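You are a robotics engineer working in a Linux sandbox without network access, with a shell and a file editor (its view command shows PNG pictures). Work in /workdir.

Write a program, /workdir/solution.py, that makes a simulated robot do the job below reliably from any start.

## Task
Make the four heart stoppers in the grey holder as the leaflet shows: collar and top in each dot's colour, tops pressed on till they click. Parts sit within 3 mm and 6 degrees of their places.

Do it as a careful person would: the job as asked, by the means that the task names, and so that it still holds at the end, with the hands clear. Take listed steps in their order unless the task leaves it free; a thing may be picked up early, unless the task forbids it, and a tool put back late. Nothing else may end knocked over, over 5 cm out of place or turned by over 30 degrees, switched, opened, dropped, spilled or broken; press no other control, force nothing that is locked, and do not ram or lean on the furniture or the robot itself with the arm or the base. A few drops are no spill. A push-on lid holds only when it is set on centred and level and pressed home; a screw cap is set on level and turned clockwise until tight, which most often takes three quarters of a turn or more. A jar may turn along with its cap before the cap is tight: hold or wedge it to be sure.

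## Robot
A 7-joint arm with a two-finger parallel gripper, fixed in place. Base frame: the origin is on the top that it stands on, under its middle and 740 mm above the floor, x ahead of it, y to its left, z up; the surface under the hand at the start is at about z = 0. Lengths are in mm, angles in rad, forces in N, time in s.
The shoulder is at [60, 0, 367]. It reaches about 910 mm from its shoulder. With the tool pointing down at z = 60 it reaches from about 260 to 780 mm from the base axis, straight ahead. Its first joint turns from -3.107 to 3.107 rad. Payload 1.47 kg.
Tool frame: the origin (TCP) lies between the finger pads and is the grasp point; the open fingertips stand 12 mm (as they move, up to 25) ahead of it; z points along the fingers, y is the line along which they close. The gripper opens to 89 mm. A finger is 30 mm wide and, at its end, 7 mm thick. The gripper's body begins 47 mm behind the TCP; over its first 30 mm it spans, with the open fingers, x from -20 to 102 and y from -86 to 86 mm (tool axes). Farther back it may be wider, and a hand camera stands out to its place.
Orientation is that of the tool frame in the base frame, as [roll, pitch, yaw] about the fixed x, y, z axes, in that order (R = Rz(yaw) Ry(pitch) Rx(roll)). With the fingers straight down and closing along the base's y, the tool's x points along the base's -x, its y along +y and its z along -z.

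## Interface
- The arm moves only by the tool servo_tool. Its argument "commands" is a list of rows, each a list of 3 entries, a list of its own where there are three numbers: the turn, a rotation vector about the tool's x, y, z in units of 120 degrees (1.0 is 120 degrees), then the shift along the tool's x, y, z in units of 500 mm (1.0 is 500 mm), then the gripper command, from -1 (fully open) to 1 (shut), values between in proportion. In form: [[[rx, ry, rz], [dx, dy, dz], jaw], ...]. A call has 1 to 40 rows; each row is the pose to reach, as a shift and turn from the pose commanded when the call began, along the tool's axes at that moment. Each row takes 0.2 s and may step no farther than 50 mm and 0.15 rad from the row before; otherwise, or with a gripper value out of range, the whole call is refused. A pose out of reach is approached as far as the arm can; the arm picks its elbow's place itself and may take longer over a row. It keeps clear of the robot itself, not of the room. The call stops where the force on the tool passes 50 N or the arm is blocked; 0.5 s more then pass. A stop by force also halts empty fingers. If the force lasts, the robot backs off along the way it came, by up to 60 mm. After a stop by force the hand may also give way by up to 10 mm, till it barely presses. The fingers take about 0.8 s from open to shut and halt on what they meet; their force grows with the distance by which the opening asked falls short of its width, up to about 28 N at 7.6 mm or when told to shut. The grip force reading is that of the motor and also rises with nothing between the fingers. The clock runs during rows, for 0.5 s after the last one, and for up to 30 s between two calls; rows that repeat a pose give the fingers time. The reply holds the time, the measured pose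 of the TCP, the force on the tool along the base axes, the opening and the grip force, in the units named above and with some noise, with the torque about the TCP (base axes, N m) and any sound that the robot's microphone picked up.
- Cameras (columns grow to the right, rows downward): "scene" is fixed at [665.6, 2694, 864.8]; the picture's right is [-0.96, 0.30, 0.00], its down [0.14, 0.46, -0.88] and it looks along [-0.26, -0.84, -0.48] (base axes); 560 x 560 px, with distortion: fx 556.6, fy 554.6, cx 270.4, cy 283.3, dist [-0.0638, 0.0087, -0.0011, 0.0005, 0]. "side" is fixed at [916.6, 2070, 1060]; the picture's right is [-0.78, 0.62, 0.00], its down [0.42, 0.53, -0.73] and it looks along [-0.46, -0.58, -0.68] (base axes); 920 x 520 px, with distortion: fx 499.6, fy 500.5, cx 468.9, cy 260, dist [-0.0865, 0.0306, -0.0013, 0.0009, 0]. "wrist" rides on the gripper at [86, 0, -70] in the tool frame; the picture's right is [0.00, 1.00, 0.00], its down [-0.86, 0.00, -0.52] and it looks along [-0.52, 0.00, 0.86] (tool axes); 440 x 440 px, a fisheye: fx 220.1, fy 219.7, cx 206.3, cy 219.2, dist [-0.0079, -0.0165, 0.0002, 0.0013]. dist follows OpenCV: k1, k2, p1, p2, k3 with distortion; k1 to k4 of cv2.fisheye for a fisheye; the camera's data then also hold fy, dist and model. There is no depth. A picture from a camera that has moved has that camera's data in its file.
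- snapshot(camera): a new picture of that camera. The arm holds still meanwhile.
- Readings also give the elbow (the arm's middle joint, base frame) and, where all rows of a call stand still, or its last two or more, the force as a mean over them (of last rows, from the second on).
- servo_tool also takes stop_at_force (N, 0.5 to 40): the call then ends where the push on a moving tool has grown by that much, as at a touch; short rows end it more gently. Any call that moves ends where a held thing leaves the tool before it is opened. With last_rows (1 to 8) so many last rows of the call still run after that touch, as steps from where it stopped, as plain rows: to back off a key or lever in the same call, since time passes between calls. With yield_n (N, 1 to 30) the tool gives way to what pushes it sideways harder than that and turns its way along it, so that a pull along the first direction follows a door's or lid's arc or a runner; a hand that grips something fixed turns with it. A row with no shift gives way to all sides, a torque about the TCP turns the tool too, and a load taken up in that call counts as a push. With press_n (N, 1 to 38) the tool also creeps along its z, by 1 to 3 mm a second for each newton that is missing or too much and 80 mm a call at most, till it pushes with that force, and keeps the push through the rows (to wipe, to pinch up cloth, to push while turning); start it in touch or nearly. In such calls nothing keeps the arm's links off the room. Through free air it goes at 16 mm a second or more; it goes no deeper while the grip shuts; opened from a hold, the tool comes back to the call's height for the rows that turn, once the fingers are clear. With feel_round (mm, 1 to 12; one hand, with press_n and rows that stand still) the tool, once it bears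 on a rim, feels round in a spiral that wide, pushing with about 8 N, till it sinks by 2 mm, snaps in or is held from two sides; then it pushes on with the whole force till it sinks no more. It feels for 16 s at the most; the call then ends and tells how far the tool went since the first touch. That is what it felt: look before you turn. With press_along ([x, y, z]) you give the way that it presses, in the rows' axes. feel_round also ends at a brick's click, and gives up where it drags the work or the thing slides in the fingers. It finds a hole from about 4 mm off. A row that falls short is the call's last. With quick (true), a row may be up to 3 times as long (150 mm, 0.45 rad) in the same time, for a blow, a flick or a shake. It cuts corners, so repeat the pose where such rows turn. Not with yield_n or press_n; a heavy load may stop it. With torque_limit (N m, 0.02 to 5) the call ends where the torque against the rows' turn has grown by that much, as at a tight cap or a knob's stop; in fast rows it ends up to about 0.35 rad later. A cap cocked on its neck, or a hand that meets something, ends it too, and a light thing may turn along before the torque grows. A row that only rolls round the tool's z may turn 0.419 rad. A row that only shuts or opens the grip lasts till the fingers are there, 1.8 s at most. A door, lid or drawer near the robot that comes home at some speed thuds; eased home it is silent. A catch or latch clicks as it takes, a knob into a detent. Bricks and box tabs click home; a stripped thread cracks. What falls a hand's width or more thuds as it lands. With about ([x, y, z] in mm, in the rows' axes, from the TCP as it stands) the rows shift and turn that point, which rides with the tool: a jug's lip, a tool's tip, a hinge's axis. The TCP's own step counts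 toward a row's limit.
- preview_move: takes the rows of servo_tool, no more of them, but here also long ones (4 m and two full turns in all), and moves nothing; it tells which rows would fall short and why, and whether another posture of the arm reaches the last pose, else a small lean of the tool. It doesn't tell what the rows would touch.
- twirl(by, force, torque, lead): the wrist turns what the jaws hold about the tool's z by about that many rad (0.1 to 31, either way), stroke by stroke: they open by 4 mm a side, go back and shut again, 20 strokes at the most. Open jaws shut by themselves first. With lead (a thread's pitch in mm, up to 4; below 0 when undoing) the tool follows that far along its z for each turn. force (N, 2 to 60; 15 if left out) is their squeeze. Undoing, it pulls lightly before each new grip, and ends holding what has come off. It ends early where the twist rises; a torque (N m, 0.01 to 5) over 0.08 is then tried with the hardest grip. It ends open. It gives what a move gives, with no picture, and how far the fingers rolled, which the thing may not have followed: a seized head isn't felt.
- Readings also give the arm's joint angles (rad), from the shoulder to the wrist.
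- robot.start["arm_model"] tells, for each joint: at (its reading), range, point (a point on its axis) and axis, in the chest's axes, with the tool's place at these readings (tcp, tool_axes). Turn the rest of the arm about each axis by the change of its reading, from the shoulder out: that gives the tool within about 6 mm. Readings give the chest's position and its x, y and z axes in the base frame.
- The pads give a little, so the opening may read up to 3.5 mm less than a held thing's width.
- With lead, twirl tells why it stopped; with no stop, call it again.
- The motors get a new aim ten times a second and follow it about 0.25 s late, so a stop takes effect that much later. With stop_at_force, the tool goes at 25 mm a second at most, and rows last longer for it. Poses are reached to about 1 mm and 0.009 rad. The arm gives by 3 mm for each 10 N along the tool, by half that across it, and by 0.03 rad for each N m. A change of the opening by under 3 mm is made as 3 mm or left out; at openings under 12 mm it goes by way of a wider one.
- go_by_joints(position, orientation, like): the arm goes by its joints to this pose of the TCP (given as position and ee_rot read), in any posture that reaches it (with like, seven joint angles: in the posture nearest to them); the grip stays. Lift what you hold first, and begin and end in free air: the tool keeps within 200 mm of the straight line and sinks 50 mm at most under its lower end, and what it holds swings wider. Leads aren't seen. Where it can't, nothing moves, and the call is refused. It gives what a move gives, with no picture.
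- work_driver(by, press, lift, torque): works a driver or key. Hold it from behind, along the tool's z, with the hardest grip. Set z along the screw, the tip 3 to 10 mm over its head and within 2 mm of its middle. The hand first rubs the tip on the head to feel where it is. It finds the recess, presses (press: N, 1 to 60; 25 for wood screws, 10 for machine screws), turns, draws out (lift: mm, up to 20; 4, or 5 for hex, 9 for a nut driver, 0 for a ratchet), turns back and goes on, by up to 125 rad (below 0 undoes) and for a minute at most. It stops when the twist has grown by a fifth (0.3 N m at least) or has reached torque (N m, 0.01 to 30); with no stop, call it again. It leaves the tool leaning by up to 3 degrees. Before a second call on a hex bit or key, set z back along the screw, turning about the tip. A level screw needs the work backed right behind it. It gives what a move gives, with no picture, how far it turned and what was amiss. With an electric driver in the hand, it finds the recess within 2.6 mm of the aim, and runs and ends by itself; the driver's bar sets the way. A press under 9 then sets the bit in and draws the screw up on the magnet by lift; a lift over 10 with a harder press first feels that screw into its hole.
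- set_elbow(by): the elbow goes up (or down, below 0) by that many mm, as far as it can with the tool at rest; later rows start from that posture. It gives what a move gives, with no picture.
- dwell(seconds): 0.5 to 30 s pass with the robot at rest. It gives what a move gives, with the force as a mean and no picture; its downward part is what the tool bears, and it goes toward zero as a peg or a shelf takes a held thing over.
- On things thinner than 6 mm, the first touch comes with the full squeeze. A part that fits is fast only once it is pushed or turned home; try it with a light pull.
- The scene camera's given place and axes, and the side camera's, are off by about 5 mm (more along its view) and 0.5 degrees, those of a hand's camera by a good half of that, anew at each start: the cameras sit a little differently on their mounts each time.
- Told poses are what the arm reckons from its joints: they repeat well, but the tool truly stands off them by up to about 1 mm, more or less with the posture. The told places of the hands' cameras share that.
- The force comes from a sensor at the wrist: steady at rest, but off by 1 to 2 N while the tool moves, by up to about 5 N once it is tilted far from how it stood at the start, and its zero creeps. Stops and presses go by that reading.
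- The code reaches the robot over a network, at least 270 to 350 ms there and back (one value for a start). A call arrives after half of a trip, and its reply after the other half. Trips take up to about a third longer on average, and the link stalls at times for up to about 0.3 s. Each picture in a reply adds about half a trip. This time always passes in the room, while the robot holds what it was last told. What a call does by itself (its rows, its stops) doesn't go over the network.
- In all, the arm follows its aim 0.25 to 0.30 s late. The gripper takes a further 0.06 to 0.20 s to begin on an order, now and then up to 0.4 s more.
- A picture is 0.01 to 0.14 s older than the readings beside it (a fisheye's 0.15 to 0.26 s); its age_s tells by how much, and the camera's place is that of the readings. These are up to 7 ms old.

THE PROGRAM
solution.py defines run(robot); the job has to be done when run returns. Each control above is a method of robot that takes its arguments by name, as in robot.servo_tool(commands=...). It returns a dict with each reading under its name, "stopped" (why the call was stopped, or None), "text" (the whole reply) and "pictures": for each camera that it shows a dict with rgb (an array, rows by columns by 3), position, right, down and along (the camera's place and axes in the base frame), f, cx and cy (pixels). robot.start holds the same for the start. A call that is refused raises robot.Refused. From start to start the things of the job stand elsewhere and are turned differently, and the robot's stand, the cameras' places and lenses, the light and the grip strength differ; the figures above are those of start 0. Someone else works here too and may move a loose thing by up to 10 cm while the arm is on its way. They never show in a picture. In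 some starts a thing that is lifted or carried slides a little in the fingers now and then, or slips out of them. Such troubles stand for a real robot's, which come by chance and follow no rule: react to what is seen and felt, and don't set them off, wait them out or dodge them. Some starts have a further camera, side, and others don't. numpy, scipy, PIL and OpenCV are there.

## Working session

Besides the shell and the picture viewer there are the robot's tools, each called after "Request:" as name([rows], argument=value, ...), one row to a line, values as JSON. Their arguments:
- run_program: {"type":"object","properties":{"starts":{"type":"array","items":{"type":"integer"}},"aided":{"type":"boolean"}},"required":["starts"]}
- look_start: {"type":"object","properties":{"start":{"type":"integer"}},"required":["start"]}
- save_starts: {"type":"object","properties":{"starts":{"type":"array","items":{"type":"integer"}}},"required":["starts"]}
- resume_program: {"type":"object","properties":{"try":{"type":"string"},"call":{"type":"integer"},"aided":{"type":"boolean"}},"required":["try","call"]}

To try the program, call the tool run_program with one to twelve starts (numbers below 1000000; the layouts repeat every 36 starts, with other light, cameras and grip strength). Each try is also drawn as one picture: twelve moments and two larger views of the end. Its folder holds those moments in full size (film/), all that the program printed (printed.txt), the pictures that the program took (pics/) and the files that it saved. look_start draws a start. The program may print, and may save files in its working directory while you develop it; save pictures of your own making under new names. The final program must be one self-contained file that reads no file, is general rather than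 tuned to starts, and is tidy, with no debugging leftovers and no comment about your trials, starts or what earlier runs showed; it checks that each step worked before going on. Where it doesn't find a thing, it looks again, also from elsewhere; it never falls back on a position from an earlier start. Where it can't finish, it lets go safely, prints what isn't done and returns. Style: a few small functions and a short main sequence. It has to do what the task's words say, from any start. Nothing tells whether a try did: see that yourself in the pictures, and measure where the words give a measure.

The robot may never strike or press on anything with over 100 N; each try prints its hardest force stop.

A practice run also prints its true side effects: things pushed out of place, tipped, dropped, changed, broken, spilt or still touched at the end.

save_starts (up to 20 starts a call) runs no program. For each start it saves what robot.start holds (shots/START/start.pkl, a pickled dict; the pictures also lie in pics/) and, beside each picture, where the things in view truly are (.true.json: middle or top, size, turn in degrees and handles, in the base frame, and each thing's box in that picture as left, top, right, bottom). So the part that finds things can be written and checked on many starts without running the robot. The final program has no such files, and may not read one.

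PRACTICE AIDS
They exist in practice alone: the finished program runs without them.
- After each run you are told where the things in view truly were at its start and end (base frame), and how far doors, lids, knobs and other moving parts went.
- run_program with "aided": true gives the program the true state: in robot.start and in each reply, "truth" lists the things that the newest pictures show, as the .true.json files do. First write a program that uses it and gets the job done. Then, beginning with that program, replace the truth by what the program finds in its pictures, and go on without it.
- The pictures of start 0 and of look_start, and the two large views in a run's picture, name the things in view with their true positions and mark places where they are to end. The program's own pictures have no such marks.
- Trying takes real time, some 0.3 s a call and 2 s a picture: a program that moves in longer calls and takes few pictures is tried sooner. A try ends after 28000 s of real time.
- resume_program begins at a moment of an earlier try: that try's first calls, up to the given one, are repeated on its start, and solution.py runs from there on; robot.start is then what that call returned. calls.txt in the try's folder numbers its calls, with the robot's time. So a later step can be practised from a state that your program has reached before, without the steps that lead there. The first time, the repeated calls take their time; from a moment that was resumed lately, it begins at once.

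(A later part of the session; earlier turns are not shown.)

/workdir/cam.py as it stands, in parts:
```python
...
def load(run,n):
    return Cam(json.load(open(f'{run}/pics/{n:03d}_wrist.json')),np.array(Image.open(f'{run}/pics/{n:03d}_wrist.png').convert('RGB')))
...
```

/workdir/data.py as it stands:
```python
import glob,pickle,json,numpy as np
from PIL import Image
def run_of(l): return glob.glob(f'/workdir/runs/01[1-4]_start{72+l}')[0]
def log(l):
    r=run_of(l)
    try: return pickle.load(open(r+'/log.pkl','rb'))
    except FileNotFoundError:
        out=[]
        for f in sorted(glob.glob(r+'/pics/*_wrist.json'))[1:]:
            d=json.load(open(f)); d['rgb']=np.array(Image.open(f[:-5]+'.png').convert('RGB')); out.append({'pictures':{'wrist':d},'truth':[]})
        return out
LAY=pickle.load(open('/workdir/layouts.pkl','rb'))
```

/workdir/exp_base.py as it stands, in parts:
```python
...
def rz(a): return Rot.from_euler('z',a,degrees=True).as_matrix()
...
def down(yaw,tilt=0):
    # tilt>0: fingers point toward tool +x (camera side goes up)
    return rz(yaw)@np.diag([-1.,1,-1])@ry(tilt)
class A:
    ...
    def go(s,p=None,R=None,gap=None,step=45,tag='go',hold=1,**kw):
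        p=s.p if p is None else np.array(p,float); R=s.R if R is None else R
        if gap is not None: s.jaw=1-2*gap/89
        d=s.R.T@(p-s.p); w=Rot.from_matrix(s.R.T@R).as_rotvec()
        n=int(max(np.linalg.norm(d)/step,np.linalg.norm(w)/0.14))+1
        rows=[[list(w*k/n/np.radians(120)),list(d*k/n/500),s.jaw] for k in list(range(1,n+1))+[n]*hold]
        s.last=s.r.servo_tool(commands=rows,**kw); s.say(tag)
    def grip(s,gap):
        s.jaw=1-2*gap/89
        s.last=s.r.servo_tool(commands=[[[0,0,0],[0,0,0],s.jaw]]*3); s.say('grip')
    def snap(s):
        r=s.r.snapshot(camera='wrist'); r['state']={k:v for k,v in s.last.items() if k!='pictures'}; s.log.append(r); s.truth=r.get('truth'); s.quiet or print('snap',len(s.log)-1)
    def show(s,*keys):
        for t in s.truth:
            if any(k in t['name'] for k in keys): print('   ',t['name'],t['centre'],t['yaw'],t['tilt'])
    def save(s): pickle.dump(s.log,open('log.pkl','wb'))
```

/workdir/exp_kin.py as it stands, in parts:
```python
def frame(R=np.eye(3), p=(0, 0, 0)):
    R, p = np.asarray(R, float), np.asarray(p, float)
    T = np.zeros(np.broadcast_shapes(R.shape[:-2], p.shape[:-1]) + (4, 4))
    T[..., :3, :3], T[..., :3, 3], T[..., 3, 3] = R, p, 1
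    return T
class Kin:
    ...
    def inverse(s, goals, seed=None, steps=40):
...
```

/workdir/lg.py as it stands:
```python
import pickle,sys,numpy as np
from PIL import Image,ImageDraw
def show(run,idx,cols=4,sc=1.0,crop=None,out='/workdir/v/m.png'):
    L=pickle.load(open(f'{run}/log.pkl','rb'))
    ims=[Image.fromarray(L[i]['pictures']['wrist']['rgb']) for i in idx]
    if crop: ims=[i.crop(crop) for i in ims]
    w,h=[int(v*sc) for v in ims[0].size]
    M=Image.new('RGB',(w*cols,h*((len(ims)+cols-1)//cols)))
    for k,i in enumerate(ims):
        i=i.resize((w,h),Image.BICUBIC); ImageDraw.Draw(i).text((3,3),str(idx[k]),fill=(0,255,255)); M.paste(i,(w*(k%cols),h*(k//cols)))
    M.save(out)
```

View /workdir/v/m.png

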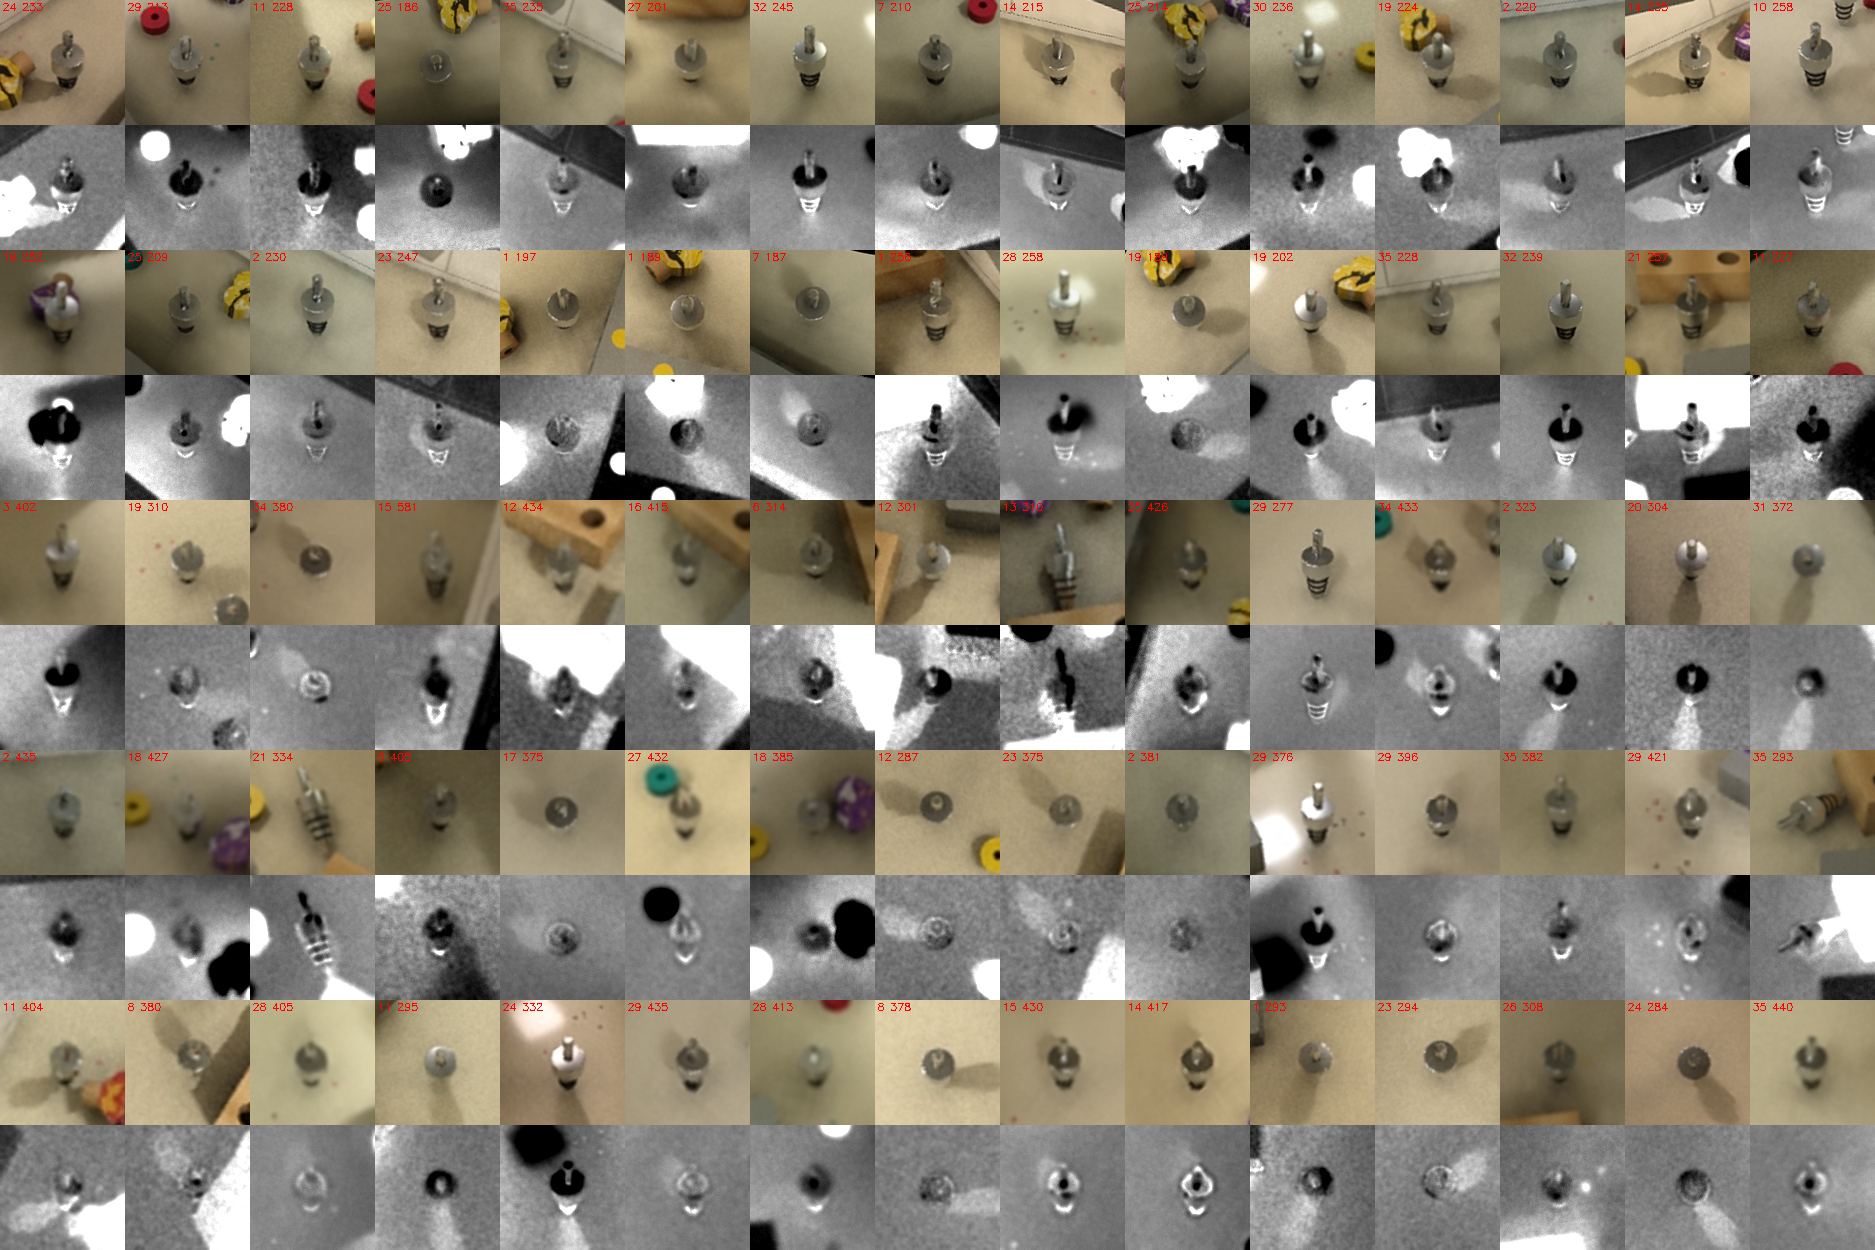

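```bash
cd /workdir && cat e2.py; cat runs/006_start12/printed.txt | cut -c1-260 | head -60; python3 -c "
from data import *
for t in LAY[12]: print(t['name'],t['centre'],t['yaw'],t['tilt'])"
```

```text
def run(robot):
    a=A(robot)
    # heart frame: x width, y thickness, z up (neck at -z), origin at box centre
    Hh=frame(rz(176)@rx(93),[427,-45,10])
    gj(a,[430,0,200],down(180)); a.snap()
    al=20
    # tool y along heart x; tool z = -n cos + d sin ; n=+y(heart), d=-z
    n=np.array([0,1.,0]); d=np.array([0,0,-1.]); c,s=np.cos(np.radians(al)),np.sin(np.radians(al))
    z=-n*c+d*s; x=-(n*s+d*c); G=frame(np.c_[x,np.cross(z,x),z],np.array([0,0,10.])-z*19)
    T=Hh@G; print(T)
    gj(a,T[:3,3]-T[:3,2]*110,T[:3,:3]); a.grip(66); a.snap()
    a.go(T[:3,3]-T[:3,2]*40); a.snap()
    a.go(T[:3,3],step=8,stop_at_force=5); a.snap(); a.grip(0); a.snap(); a.show('yellow h')
    a.go(a.p+[0,0,120]); a.snap(); a.show('yellow h')
    U=frame(rz(-45),[400,350,24.5]); T=U@G; print(T)
    if T[1,2]<0: U=frame(rz(135),[400,350,24.5]); T=U@G
    gj(a,T[:3,3]+[0,0,150],T[:3,:3]); a.snap(); a.show('yellow h')
    a.go(T[:3,3]+[0,0,15]); a.snap()
    a.go(T[:3,3]+[0,0,-10],step=3,stop_at_force=3); a.show('yellow h')
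    a.grip(66); a.snap(); a.show('yellow h')
    a.go(a.p-a.R[:,2]*50); a.snap()
    a.go(a.p+[0,0,120]); a.snap(); a.show('yellow h')
    t=[t for t in a.truth if 'yellow h' in t['name']][0]; c=np.array(t['centre'])
    R=down(t['yaw']%180+90 if t['yaw']%180>0 else 0); R=down(135)
    gj(a,c+[0,0,130],R); a.grip(45); a.snap()
    a.go(c+[0,0,60]); a.snap()
    a.go(c+[0,0,20],step=10); a.snap(); a.grip(0); a.snap(); a.show('yellow h')
    a.go(a.p+[0,0,120]); a.snap()
    h=np.array([382,117,40.])+rz(-127)@np.array([-30,6,0])
    gj(a,h+[0,0,130],down(-127)@rz(0)); a.snap(); a.show('yellow h')
    a.go(h+[0,0,26+24.5+20+20]); a.snap()
    a.go(h+[0,0,26+24.5+15],step=2,stop_at_force=3); a.snap(); a.show('yellow h')
    for f in (8,12,16,20,25,30):
        a.go(press_n=f,hold=6,tag='press%d'%f); print(a.last.get('mean force'))
        if 'click' in a.last['text']: print(a.last['text']); break
    a.snap(); a.show('yellow h','holder')
    a.grip(45); a.go(a.p+[0,0,70]); a.snap(); a.show('yellow h','holder')
    a.save()
go 1.9 [400.1 359.1 119.7] [-179.9   -0.1 -180. ] F [-0.6, -0.1, -0.2] T [0.01, -0.09, 0.0] gap 88.8 0.1 q [ 0.71  0.43  0.1   2.14 -0.08  0.58 -2.27] []
grip 3.5 [400.  359.2 120. ] [ 180.    0. -180.] F [-0.7, 0.0, -0.3] T [0.0, -0.1, 0.0] gap 88.8 0.0 q [ 0.71  0.42  0.1   2.15 -0.08  0.57 -2.27] []
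go 5.0 [389.9 340.1  35.3] [ 180.    0. -180.] F [0.1, 0.6, 0.5] T [-0.08, 0.01, 0.0] gap 88.8 0.1 q [ 0.73  0.6   0.06  2.19 -0.1   0.35 -2.27] []
touch 7.9 [390.  340.8  11.8] [ 180.    0. -180.] F [0.0, 0.7, 0.6] T [-0.12, -0.04, 0.01] gap 88.8 0.0 q [ 0.73  0.67  0.05  2.17 -0.12  0.3  -2.26] ['stopped in row 10: the force on the tool changed by as much as was asked; the commanded po']
go 9.4 [389.6 339.1  59.7] [ 180.    0. -180.] F [-0.4, 0.2, -0.1] T [-0.03, -0.06, 0.0] gap 88.8 0.1 q [ 0.7   0.53  0.09  2.22 -0.11  0.4  -2.26] []
snap 0
go 11.6 [390.6 340.1 150.6] [ 180.    0. -180.] F [0.0, 0.1, 0.2] T [-0.02, 0.0, 0.0] gap 88.8 0.0 q [ 0.66  0.3   0.14  2.22 -0.07  0.62 -2.29] []
go 13.9 [429.3 117.5 130. ] [ 180.    0. -180.] F [-0.2, 0.2, 0.0] T [-0.03, -0.02, -0.01] gap 88.8 0.0 q [ 0.29  0.13  0.02  2.55 -0.    0.46 -2.83] []
snap 1
go 17.0 [430.5 116.4 129.9] [-179.8    0.1 -120.1] F [-0.4, -0.2, 0.0] T [0.03, -0.04, -0.01] gap 88.8 0.0 q [-1.15  0.9   1.42  2.45 -1.2   0.98 -3.06] []
snap 2
go 21.5 [429.9 117.4 129.5] [-179.8    0.3  120.2] F [-0.3, 0.2, -0.1] T [-0.03, -0.04, 0.0] gap 88.8 0.1 q [-1.04  0.56  1.28  2.48 -0.91  0.71 -1.14] []
snap 3
go 24.9 [430.  117.2 130.5] [ 179.5  -25.1 -179.8] F [-0.3, 0.4, 0.0] T [-0.05, -0.04, 0.02] gap 88.8 0.1 q [-0.89  0.98  1.26  2.09 -0.77  1.32 -2.3 ] []
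snap 4
go 27.6 [400.  300.6 150.1] [180.   -0.2 180. ] F [-0.5, 0.3, 0.2] T [-0.04, -0.06, -0.01] gap 88.8 0.1 q [-0.52  0.82  1.31  2.22 -1.02  0.97 -1.72] []
go 29.0 [324.9 299.5 149.1] [-179.9    0.1  179.9] F [-0.1, 0.2, 0.3] T [-0.01, -0.02, -0.01] gap 50.0 0.1 q [-0.58  0.73  1.41  2.42 -1.02  0.89 -1.57] []
go 30.5 [325.5 299.3  90.1] [-179.9    0.   179.9] F [-0.5, -0.1, 0.0] T [0.03, -0.06, -0.01] gap 50.0 0.1 q [-0.42  0.81  1.18  2.4  -1.2   0.8  -1.47] []
snap 5
go 32.8 [324.8 300.1  59.8] [-179.9    0.1  179.9] F [-0.3, 0.2, 0.2] T [-0.02, -0.04, -0.01] gap 50.0 0.1 q [-0.34  0.86  1.07  2.37 -1.29  0.77 -1.42] []
snap 6
grip 35.3 [324.8 300.   59.9] [-179.9    0.1  179.9] F [-0.2, -0.2, 0.6] T [-0.01, -0.03, -0.01] gap 25.6 27.5 q [-0.34  0.86  1.07  2.37 -1.29  0.77 -1.42] []
snap 7
    stopper holder [382.0, 117.0, 20.0] -127.0 0
    steel stopper [470.0, 443.0, 36.0] -8.0 0
    steel stopper [521.0, 230.0, 36.0] 6.0 0
    steel stopper [536.0, 334.0, 36.0] -45.0 0
    steel stopper [325.0, 300.0, 36.0] -150.0 0
go 37.3 [325.3 300.6 139.7] [-179.9    0.1  179.9] F [-0.3, 0.3, -0.6] T [-0.03, -0.04, -0.01] gap 25.6 27.8 q [-0.55  0.74  1.37  2.42 -1.04  0.88 -1.56] []
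snap 8
    stopper holder [382.0, 117.0, 20.0] -127.0 0
    steel stopper [470.0, 443.0, 36.0] -8.0 0
    steel stopper [521.0, 230.0, 36.0] 6.0 0
    steel stopper [536.0, 334.0, 36.0] -45.0 0
    steel stopper [325.0, 300.0, 116.0] -150.0 0
go 39.8 [404.9 136.7 141.1] [-179.9    0.1  180. ] F [-0.2, 0.1, -0.4] T [-0.01, -0.02, -0.01] gap 25.6 27.4 q [-1.15  0.77  1.47  2.52 -1.09  0.9  -1.99] []
snap 9
go 41.5 [404.3 137.4 109.8] [180.    0.1 179.9] F [-0.2, -0.1, -0.6] T [0.03, -0.02, -0.01] gap 25.6 28.3 q [-1.05  0.78  1.32  2.51 -1.18  0.83 -1.94] []
snap 10
touch 45.5 [405.2 138.4  66.1] [-179.9    0.1  179.9] F [0.0, 0.4, 0.8] T [-0.01, -0.06, -0.01] gap 25.6 28.2 q [-0.91  0.84  1.13  2.47 -1.33  0.77 -1.85] ['stopped in row 13: the force on the tool changed by as much as was asked; the commanded po']
snap 11
    stopper holder [382.0, 117.0, 20.0] -127.0 0
    steel stopper [470.0, 443.0, 36.0] -8.0 0
    steel stopper [521.0, 230.0, 36.0] 6.0 0
    steel stopper [536.0, 334.0, 36.0] -45.0 0
    steel stopper [405.0, 138.0, 42.0] -150.0 0
    stopper leaflet [592.0, -86.0, 133.0] -136.0 0
grip 48.2 [405.2 138.4  66.1] [180.    0.1 179.9] F [-0.2, 0.0, 0.2] T [0.01, -0.02, -0.01] gap 44.8 0.0 q [-0.91  0.84  1.13  2.47 -1.33  0.77 -1.85] []
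go 49.7 [404.6 137.7 136.5] [180.    0.2 179.9] F [-0.2, 0.0, -0.1] T [0.01, -0.02, -0.02] gap 44.8 0.1 q [-1.13  0.75  1.44  2.52 -1.09  0.87 -1.99] []
snap 12
    stopper holder [382.0, 117.0, 20.0] -127.0 0
    steel stopper [470.0, 443.0, 36.0] -8.0 0
    steel stopper [521.0, 230.0, 36.0] 6.0 0
    steel stopper [536.0, 334.0, 36.0] -45.0 0
    steel stopper [405.0, 138.0, 42.0] -150.0 0
    stopper leaflet [592.0, -86.0, 133.0] -136.0 0
go 51.8 [310.2 170.2 129.6] [180.    0.2 179.9] F [-0.1, 0.2, 0.1] T [-0.03, -0.01, -0.01] gap 49.6 0.0 q [-1.2   0.69  1.6   2.75 -1.12  0.78 -1.76] []
go 53.3 [310.3 170.   60. ] [-179.9    0.1  179.9] F [-0.4, 0.1, 0.1] T [-0.01, -0.06, -0.01] gap 49.6 0.1 q [-0.82  0.7   1.13  2.68 -1.42  0.64 -1.56] []
snap 13
go 55.6 [309.6 170.1  24.9] [180.    0.1 179.9] F [-0.2, 0.0, 0.4] T [0.01, -0.03, -0.01] gap 49.6 0.0 q [-0.69  0.8   0.96  2.62 -1.6   0.64 -1.44] []
stopper holder [382.0, 117.0, 20.0] -127.0 0
steel stopper [470.0, 443.0, 36.0] -8.0 0
red collar [464.0, 282.0, 6.0] 77.0 0
steel stopper [521.0, 230.0, 36.0] 6.0 0
yellow collar [408.0, 428.0, 6.0] -158.0 0
steel stopper [536.0, 334.0, 36.0] -45.0 0
teal collar [481.0, 67.0, 6.0] -101.0 0
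steel stopper [325.0, 300.0, 36.0] -150.0 0
purple collar [310.0, 170.0, 6.0] -70.0 0
red heart top [211.0, -46.0, 26.0] -26.0 93
yellow heart top [427.0, -45.0, 10.0] 176.0 93
teal heart top [180.0, -192.0, 10.0] -140.0 93
purple heart top [320.0, -159.0, 10.0] 155.0 93
drilled block [607.0, 192.0, 19.0] -135.0 0
peg board [227.0, -46.0, 14.0] -149.0 0
stopper leaflet [592.0, -86.0, 133.0] -136.0 0
poured panel [-113.0, -537.0, 52.0] -135.0 3
tall poured block [709.0, 529.0, 21.0] -35.0 0
medium poured block [775.0, 458.0, 16.0] -155.0 0
```

```bash
cd /workdir && cat > e4.py <<'EOF'
class B(A):
    @property
    def p(s): return s.cp
    @property
    def R(s): return s.cR
    def sync(s): s.cp=np.array(s.last['position'],float); s.cR=Rot.from_euler('xyz',s.last['ee_rot']).as_matrix()
    def say(s,tag):
        l=s.last
        if tag in('go','gj','grip'): return
        extra=[x for x in l['text'].split('\n') if not x.startswith(('clock','position','ee_rot','force','wrist_t','finger_gap','grasp_f','joint','elbow','chest','mean force','truth'))]
        print(tag,l['clock'],l['position'],'F',l['force'],'gap',l['finger_gap'],[e[:200] for e in extra])
    def mv(s,p=None,R=None,**kw):
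        s.go(p,R,**kw)
        if s.last['stopped'] or 'press_n' in kw or 'yield_n' in kw: s.sync()
        else:
            if p is not None: s.cp=np.array(p,float)
            if R is not None: s.cR=R
    def gj(s,p,R):
        K=Kin(s.r.start); q,ok=K.inverse(frame(R,p)[None])
        s.last=s.r.go_by_joints(position=list(map(float,p)),orientation=list(Rot.from_matrix(R).as_euler('xyz')),like=list(q[0])); s.cp=np.array(p,float); s.cR=R
def run(robot):
    a=B(robot); a.quiet=True; a.sync()
    try:
        a.grip(0); RH=rz(-127); H=np.array([382,117,0.]); n=RH@[0,-1,0]; e=H+RH@[60,-36,0]
        R=down(-127); a.gj(e+n*45+[0,0,150],R)
        for d in (6,14,22,30,37):
            z=40-d+24.1
            a.mv(e+n*32+[0,0,z]); a.mv(e+n*2+[0,0,z],step=1,stop_at_force=1.5)
            print('depth',d,'offset',round((np.array(a.last['position'])-e)@n,1),a.last['position'][2]-z); a.mv(e+n*32+[0,0,z])
        a.mv(a.p+[0,0,130]); a.snap(); a.show('holder')
        R=down(180); a.gj([328,300,160],R); a.grip(46); a.mv([328,300,60]); a.grip(0); a.mv([328,300,160])
        h=H+RH@[-30,6,0]; a.gj(h+[0,0,160],R); a.mv(h+[0,0,100]); a.mv(h+[0,0,60],step=3,stop_at_force=3,tag='stopper off3'); a.snap(); a.show('steel','holder'); a.grip(44); a.mv(a.p+[0,0,80]); a.snap(); a.show('steel','holder')
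        a.gj([408,428,140],R); a.grip(50); a.mv([408,428,26]); a.grip(0); a.mv([408,428,160]); a.gj(h+[0,0,160],R)
        for off in ([0,1,0],[0,2,0],[0,3,0],[0,4,0],[2,0,0],[3,0,0]):
            a.mv(h+off+[0,0,108]); a.mv(h+off+[0,0,74],step=2,stop_at_force=5,tag=f'collar{off}'); a.snap(); a.show('yellow c'); print([ (t['centre'],t['tilt']) for t in a.truth if 'steel' in t['name'] and t['centre'][2]>38]); a.mv(a.p*[1,1,0]+[0,0,110])
        for off in ([0,3,0],[3,0,0]):
            a.mv(h+off+[0,0,108]); a.mv(h+off+[0,0,79],step=1,yield_n=1.5,stop_at_force=10,tag=f'yield{off}'); a.snap(); a.show('yellow c'); a.mv(a.p*[1,1,0]+[0,0,110],R)
        for off in ([0,4,0],):
            a.mv(h+off+[0,0,106]); a.mv(press_n=8,feel_round=5,hold=3,tag=f'feel{off}'); a.snap(); a.show('yellow c','holder')
        a.grip(48); a.mv(a.p+[0,0,70],R); a.snap(); a.show('yellow c','holder')
    except Exception as e:
        import traceback; traceback.print_exc()
    a.save()
EOF
cat exp_base.py exp_kin.py e4.py > solution.py
```

```text
(no output)
```

Request:
run_program(starts=[12], aided=true)

```text
start 12: the program ran to its end; ended at 155 s after 75 calls; force stops 0; side effects: none; picture: runs/015_start12/film.png
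truly, at the start (base frame, mm): stopper holder middle [382.0, 117.0, 20.0], turned -127.0 degrees; steel stopper middle [470.0, 443.0, 36.0], turned -8.0 degrees; red collar middle [464.0, 282.0, 6.0], turned 77.0 degrees; steel stopper middle [521.0, 230.0, 36.0], turned 6.0 degrees; yellow collar middle [408.0, 428.0, 6.0], turned -158.0 degrees; steel stopper middle [536.0, 334.0, 36.0], turned -45.0 degrees; teal collar middle [481.0, 67.0, 6.0], turned -101.0 degrees; steel stopper middle [325.0, 300.0, 36.0], turned -150.0 degrees; purple collar middle [310.0, 170.0, 6.0], turned -70.0 degrees; red heart top middle [211.0, -46.0, 26.0], turned -26.0 degrees; yellow heart top middle [427.0, -45.0, 10.0], turned 176.0 degrees; teal heart top middle [180.0, -192.0, 10.0], turned -140.0 degrees; purple heart top middle [320.0, -159.0, 10.0], turned 155.0 degrees; drilled block middle [607.0, 192.0, 19.0], turned -135.0 degrees
truly, at the end (base frame, mm): stopper holder middle [382.0, 117.0, 20.0], turned -127.0 degrees; steel stopper middle [470.0, 443.0, 36.0], turned -8.0 degrees; red collar middle [464.0, 282.0, 6.0], turned 77.0 degrees; steel stopper middle [521.0, 230.0, 36.0], turned 6.0 degrees; yellow collar middle [440.0, 159.0, 46.0], turned 23.0 degrees; steel stopper middle [536.0, 334.0, 36.0], turned -45.0 degrees; teal collar middle [481.0, 67.0, 6.0], turned -101.0 degrees; steel stopper middle [407.0, 139.0, 42.0], turned -142.0 degrees; purple collar middle [310.0, 170.0, 6.0], turned -70.0 degrees; red heart top middle [211.0, -46.0, 26.0], turned -26.0 degrees; yellow heart top middle [427.0, -45.0, 10.0], turned 176.0 degrees; teal heart top middle [180.0, -192.0, 10.0], turned -140.0 degrees; purple heart top middle [320.0, -159.0,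 10.0], turned 155.0 degrees; drilled block middle [607.0, 192.0, 19.0], turned -135.0 degrees; stopper leaflet middle [592.0, -86.0, 133.0], turned -136.0 degrees; peg board middle [227.0, -46.0, 14.0], turned -149.0 degrees
1 [405.0, 138.4, 80.1] F [-0.2, 0.1, 0.3] gap 29.6 ["stopped in row 17: the force on the tool changed by as much as was asked; the commanded pose now lies on the row's line, as far along as the tool got"]
    yellow collar [405.0, 138.0, 60.0] -159.0 0
[([405.0, 138.0, 42.0], 0)]
collar[0, 2, 0] 95.2 [405.2, 139.0, 80.2] F [-0.4, 0.4, 0.8] gap 29.6 ["stopped in row 17: the force on the tool changed by as much as was asked; the commanded pose now lies on the row's line, as far along as the tool got"]
    yellow collar [405.0, 139.0, 60.0] -159.0 0
[([405.0, 138.0, 42.0], 0)]
collar[0, 3, 0] 99.8 [404.6, 140.7, 104.0] F [-0.3, 0.4, 1.1] gap 29.6 ["stopped in row 4: the force on the tool changed by as much as was asked; the commanded pose now lies on the row's line, as far along as the tool got"]
    yellow collar [404.0, 141.0, 84.0] -159.0 0
[([405.0, 139.0, 42.0], 0)]
collar[0, 4, 0] 104.5 [404.4, 141.4, 103.9] F [-0.1, 0.5, 0.5] gap 29.6 ["stopped in row 4: the force on the tool changed by as much as was asked; the commanded pose now lies on the row's line, as far along as the tool got"]
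    yellow collar [404.0, 141.0, 84.0] -159.0 0
[([405.0, 139.0, 42.0], 0)]
collar[2, 0, 0] 109.1 [407.2, 137.0, 104.0] F [-0.1, 0.1, 0.7] gap 29.6 ["stopped in row 4: the force on the tool changed by as much as was asked; the commanded pose now lies on the row's line, as far along as the tool got"]
    yellow collar [407.0, 137.0, 84.0] -159.0 0
[([405.0, 139.0, 42.0], 0)]
collar[3, 0, 0] 113.8 [408.3, 137.5, 104.0] F [-0.4, 0.2, 1.1] gap 29.6 ["stopped in row 4: the force on the tool changed by as much as was asked; the commanded pose now lies on the row's line, as far along as the tool got"]
    yellow collar [408.0, 137.0, 84.0] -159.0 0
[([405.0, 139.0, 42.0], 0)]
yield[0, 3, 0] 123.8 [405.2, 139.6, 80.2] F [1.1, -1.0, 1.9] gap 29.6 []
    yellow collar [405.0, 139.0, 60.0] -159.0 0
yield[3, 0, 0] 129.4 [407.6, 137.3, 104.1] F [-0.1, 0.4, 0.0] gap 29.6 ["stopped in row 10: the force on the tool changed by as much as was asked; the commanded pose now lies on the row's line, as far along as the tool got"]
    yellow collar [407.0, 137.0, 84.0] -159.0 0
feel[0, 4, 0] 149.9 [409.6, 140.8, 105.1] F [-1.9, 1.4, 8.8] gap 29.6 ['the tool went since the first touch: [3.9, -1.3, 1.1]']
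    stopper holder [382.0, 117.0, 20.0] -127.0 0
    yellow collar [409.0, 140.0, 85.0] -159.0 3
    stopper holder [382.0, 117.0, 20.0] -127.0 0
    yellow collar [440.0, 159.0, 46.0] 23.0 180
```

```bash
cd /workdir && cut -c1-150 runs/015_start12/printed.txt | head -30; python3 -c "
import lg
lg.show('runs/015_start12',[1,2,3,4,5,7,11,12],4,2.0,crop=(100,100,320,320))
"
```

```text
depth 6 offset 8.1 -0.5
depth 14 offset 14.4 0.7999999999999972
depth 22 offset 14.3 -0.8999999999999986
depth 30 offset 14.3 0.29999999999999716
depth 37 offset 14.4 0.0
    stopper holder [382.0, 117.0, 20.0] -127.0 0
stopper off3 63.9 [406.3, 137.6, 79.1] F [2.1, 1.3, -0.7] gap 25.6 ["stopped in row 10: the force on the tool changed by as much as was asked; the com
    stopper holder [382.0, 117.0, 20.0] -127.0 0
    steel stopper [470.0, 443.0, 36.0] -8.0 0
    steel stopper [521.0, 230.0, 36.0] 6.0 0
    steel stopper [536.0, 334.0, 36.0] -45.0 0
    steel stopper [403.0, 138.0, 55.0] -150.0 0
    stopper holder [382.0, 117.0, 20.0] -127.0 0
    steel stopper [470.0, 443.0, 36.0] -8.0 0
    steel stopper [521.0, 230.0, 36.0] 6.0 0
    steel stopper [536.0, 334.0, 36.0] -45.0 0
    steel stopper [406.0, 138.0, 42.0] -144.0 0
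collar[0, 1, 0] 88.1 [405.0, 138.4, 80.1] F [-0.2, 0.1, 0.3] gap 29.6 ["stopped in row 17: the force on the tool changed by as much as was asked; the 
    yellow collar [405.0, 138.0, 60.0] -159.0 0
[([405.0, 138.0, 42.0], 0)]
collar[0, 2, 0] 95.2 [405.2, 139.0, 80.2] F [-0.4, 0.4, 0.8] gap 29.6 ["stopped in row 17: the force on the tool changed by as much as was asked; the 
    yellow collar [405.0, 139.0, 60.0] -159.0 0
[([405.0, 138.0, 42.0], 0)]
collar[0, 3, 0] 99.8 [404.6, 140.7, 104.0] F [-0.3, 0.4, 1.1] gap 29.6 ["stopped in row 4: the force on the tool changed by as much as was asked; the 
    yellow collar [404.0, 141.0, 84.0] -159.0 0
[([405.0, 139.0, 42.0], 0)]
collar[0, 4, 0] 104.5 [404.4, 141.4, 103.9] F [-0.1, 0.5, 0.5] gap 29.6 ["stopped in row 4: the force on the tool changed by as much as was asked; the
    yellow collar [404.0, 141.0, 84.0] -159.0 0
[([405.0, 139.0, 42.0], 0)]
collar[2, 0, 0] 109.1 [407.2, 137.0, 104.0] F [-0.1, 0.1, 0.7] gap 29.6 ["stopped in row 4: the force on the tool changed by as much as was asked; the
```

View /workdir/v/m.png

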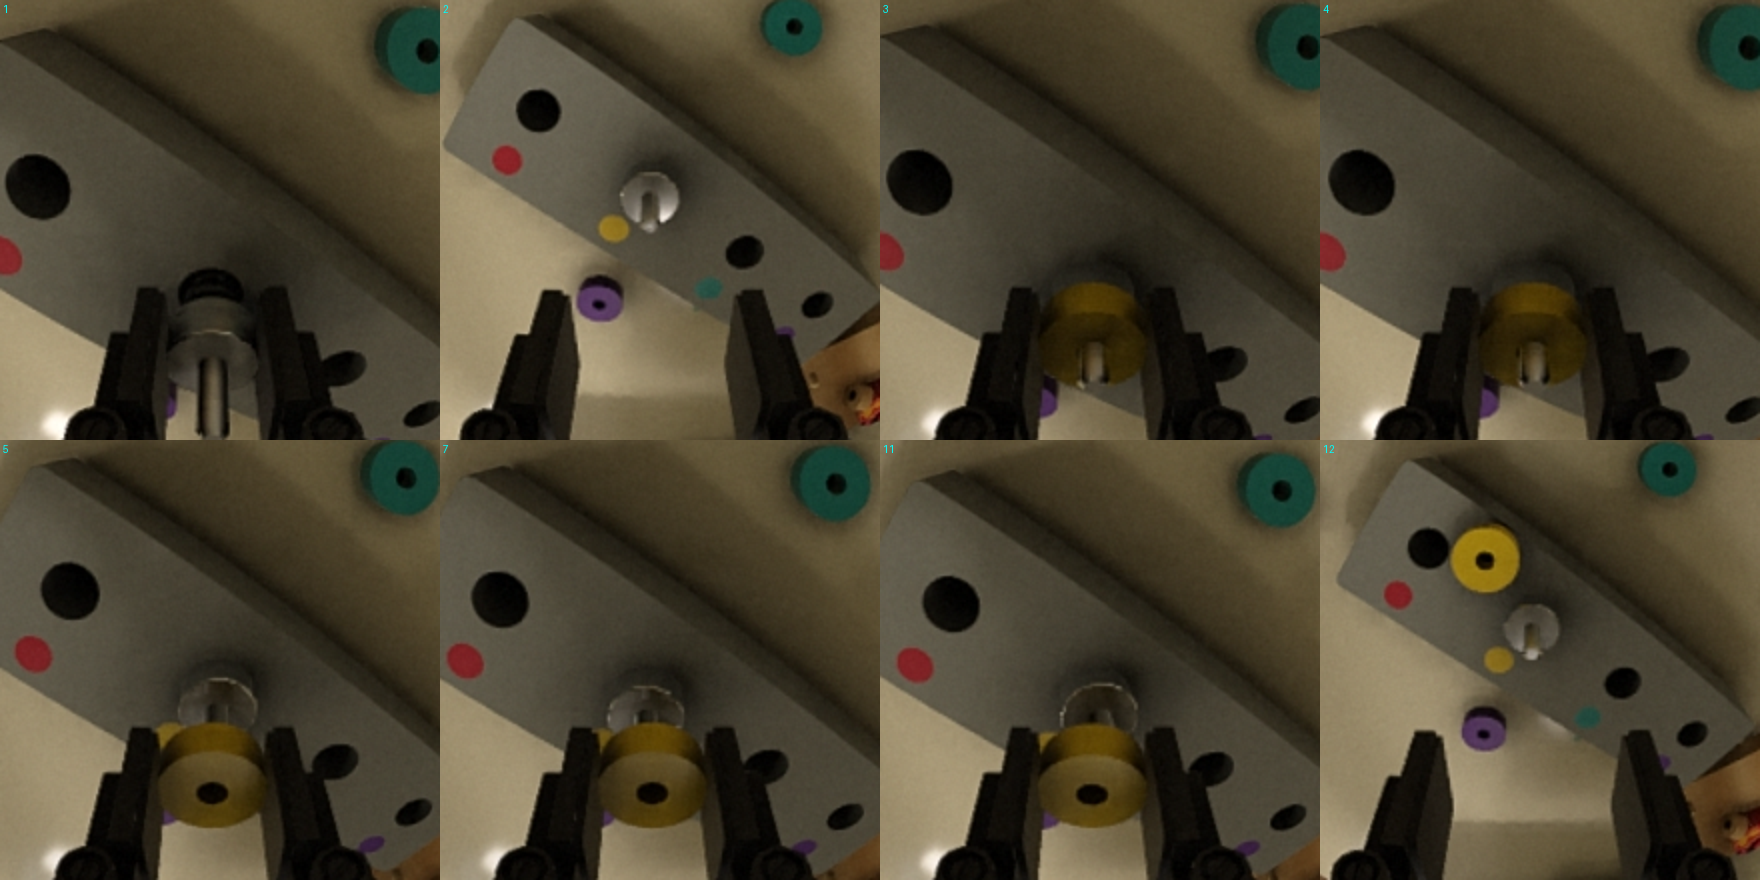

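```bash
cd /workdir
python3 - <<'EOF'
import pickle,numpy as np
s=pickle.load(open('/workdir/shots/0/start.pkl','rb'))
print({k:v for k,v in s.items() if k not in('pictures','text')})
L=pickle.load(open('/workdir/runs/007_start12/log.pkl','rb'))
for e in L[-3:-1]: print({k:v for k,v in e['state'].items() if k!='truth'})
from data import LAY
d=[]
for l,ts in LAY.items():
    H=[t for t in ts if 'holder' in t['name']][0]
    d.append(max(np.hypot(*(np.array(t['centre'])-H['centre'])[:2]) for t in ts if any(k in t['name'] for k in('heart','collar','steel'))))
print(np.round(d))
EOF
grep -n "press\|snap" runs/007_start12/printed.txt | grep press | cut -c1-330; cat runs/014_start103/../../shots/0/pics/*true.json | python3 -c "
import sys,re
s=sys.stdin.read(); print(len(s))"; grep -l "leaflet" shots/{0,8,31}/pics/*.true.json;  grep -l "peg board" shots/{8,31}/pics/*.true.json
```

```text
{'stopped': None, 'clock': 0.0, 'position': [315.3, 304.5, 276.5], 'ee_rot': [-3.141, 0.0, 3.141], 'force': [0.0, 0.0, 0.0], 'wrist_torque': [0.0, 0.0, 0.0], 'finger_gap': 88.7, 'grasp_force': 0.1, 'joint angles': [0.766, -0.178, 0.105, 2.384, 0.023, 0.934, -2.286], 'elbow': [56.1, 4.2, 665.0], 'chest position': [-0.2, 0.1, 367.0], 'chest axes': [[1.0, 0.0002, 0.0], [-0.0002, 1.0, 0.0], [0.0, 0.0, 1.0]], 'arm_model': {'at': [0.7662, -0.17767, 0.10385, 2.38429, 0.02269, 0.93445, -2.2869], 'range': [[-3.05433, 3.05433], [-2.02458, 2.05949], [-3.05433, 3.05433], [-0.05236, 3.15905], [-3.05433, 3.05433], [-1.65806, 3.10669], [-3.05433, 3.05433]], 'point': [[60.0, 0.0, 0.0], [60.0, 0.0, 0.0], [22.7, -35.9, 288.4], [56.0, 3.7, 297.7], [265.6, 247.4, 156.3], [265.6, 247.4, 156.3], [315.5, 304.7, 59.3]], 'axis': [[0.0, 0.0, 1.0], [-0.6934, 0.7205, 0.0], [-0.1273, -0.1225, 0.9843], [-0.7632, 0.6459,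 -0.0183], [0.5277, 0.6067, -0.5945], [-0.7545, 0.6563, 0.0], [-0.0001, -0.0002, -1.0]], 'slides': [False, False, False, False, False, False, False], 'tcp': [315.4, 304.7, -90.5], 'tool_axes': [[-1.0, -0.0003, 0.0001], [-0.0003, 1.0, -0.0002], [-0.0001, -0.0002, -1.0]]}}
{'stopped': "stopped in row 11: the force on the tool changed by as much as was asked; the commanded pose now lies on the row's line, as far along as the tool got", 'text': "clock: 128.6\nposition: [405.3, 138.2, 113.1]\nee_rot: [-3.142, 0.0, 0.923]\nforce: [-0.2, 0.1, 0.8]\nwrist_torque: [0.01, -0.04, -0.01]\nfinger_gap: 18.0\ngrasp_force: 28.0\njoint angles: [0.449, 0.152, -0.063, 2.608, 0.026, 0.384, -0.562]\nelbow: [148.0, 39.1, 649.0]\njoints allow a turn about the tool's z of: [4.363, -2.618]\nchest position: [0.0, 0.1, 367.0]\nchest axes: [[1.0, 0.0, 0.0], [0.0, 1.0, 0.0], [0.0, 0.0, 1.0]]\nstopped in row 11: the force on the tool changed by as much as was asked; the commanded pose now lies on the row's line, as far along as the tool got", 'clock': 128.6, 'position': [405.3, 138.2, 113.1], 'ee_rot': [-3.142, 0.0, 0.923], 'force': [-0.2, 0.1, 0.8], 'wrist_torque': [0.01, -0.04, -0.01], 'finger_gap': 18.0, 'grasp_force': 28.0, 'joint angles': [0.449, 0.152, -0.063, 2.608, 0.026, 0.384, -0.562], 'elbow': [148.0, 39.1, 649.0], "joints allow a turn about the tool's z of": [4.363, -2.618], 'chest position': [0.0, 0.1, 367.0], 'chest axes': [[1.0, 0.0, 0.0], [0.0, 1.0, 0.0], [0.0, 0.0, 1.0]], 'stopped in row 11': "the force on the tool changed by as much as was asked; the commanded pose now lies on the row's line, as far along as the tool got"}
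{'stopped': None, 'text': "clock: 142.7\nposition: [408.3, 140.1, 105.2]\nee_rot: [-3.14, -0.007, 0.924]\nforce: [-7.5, -0.6, 30.0]\nmean force: [-6.42, -0.47, 27.02]\nwrist_torque: [-0.01, 0.24, -0.02]\nfinger_gap: 18.0\ngrasp_force: 27.9\njoint angles: [0.438, 0.187, -0.052, 2.599, 0.042, 0.351, -0.576]\nelbow: [157.0, 42.9, 645.0]\njoints allow a turn about the tool's z of: [4.363, -3.316]\nchest position: [-0.1, 0.1, 367.0]\nchest axes: [[1.0, 0.0, 0.0004], [0.0, 1.0, 0.0001], [-0.0004, -0.0001, 1.0]]", 'clock': 142.7, 'position': [408.3, 140.1, 105.2], 'ee_rot': [-3.14, -0.007, 0.924], 'force': [-7.5, -0.6, 30.0], 'mean force': [-6.42, -0.47, 27.02], 'wrist_torque': [-0.01, 0.24, -0.02], 'finger_gap': 18.0, 'grasp_force': 27.9, 'joint angles': [0.438, 0.187, -0.052, 2.599, 0.042, 0.351, -0.576], 'elbow': [157.0, 42.9, 645.0], "joints allow a turn about the tool's z of": [4.363, -3.316], 'chest position': [-0.1, 0.1, 367.0], 'chest axes': [[1.0, 0.0, 0.0004], [0.0, 1.0, 0.0001], [-0.0004, -0.0001, 1.0]]}
[373. 403. 419. 465. 352. 372. 354. 374. 359. 361. 357. 364. 369. 389.
 335. 359. 350. 419. 394. 349. 338. 404. 339. 352. 403. 381. 386. 365.
 461. 447. 441. 457. 362. 391. 405. 358.]
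64:press8 131.3 [406.1 138.4 113. ] [-180.    -0.1   52.9] F [-1.6, -0.5, 8.9] T [-0.02, 0.07, -0.01] gap 18.0 28.0 q [ 0.45  0.16 -0.06  2.61  0.03  0.38 -0.56] []
66:press12 133.6 [406.3 138.4 113. ] [-180.     0.    52.9] F [-2.9, -0.8, 12.0] T [-0.06, 0.13, -0.01] gap 18.0 27.6 q [ 0.45  0.16 -0.06  2.6   0.03  0.38 -0.56] []
68:press16 135.9 [406.6 138.5 112.9] [-179.9    0.    52.9] F [-4.3, -1.4, 16.8] T [-0.07, 0.19, -0.01] gap 18.0 28.5 q [ 0.45  0.16 -0.06  2.6   0.03  0.38 -0.56] []
70:press20 138.2 [406.3 138.3 111.5] [-179.9    0.1   52.9] F [-5.4, -1.7, 19.5] T [-0.13, 0.22, -0.02] gap 18.0 28.0 q [ 0.45  0.16 -0.06  2.6   0.03  0.38 -0.56] ['heard: snap']
72:press25 140.4 [407.8 139.6 110.1] [-180.    -0.4   52.9] F [-5.9, -0.9, 23.8] T [-0.02, 0.15, 0.0] gap 18.0 27.8 q [ 0.44  0.17 -0.06  2.6   0.04  0.37 -0.57] []
74:press30 142.7 [408.3 140.1 105.2] [-179.9   -0.4   52.9] F [-7.5, -0.6, 30.0] T [-0.01, 0.24, -0.02] gap 18.0 27.9 q [ 0.44  0.19 -0.05  2.6   0.04  0.35 -0.58] []
6987
```

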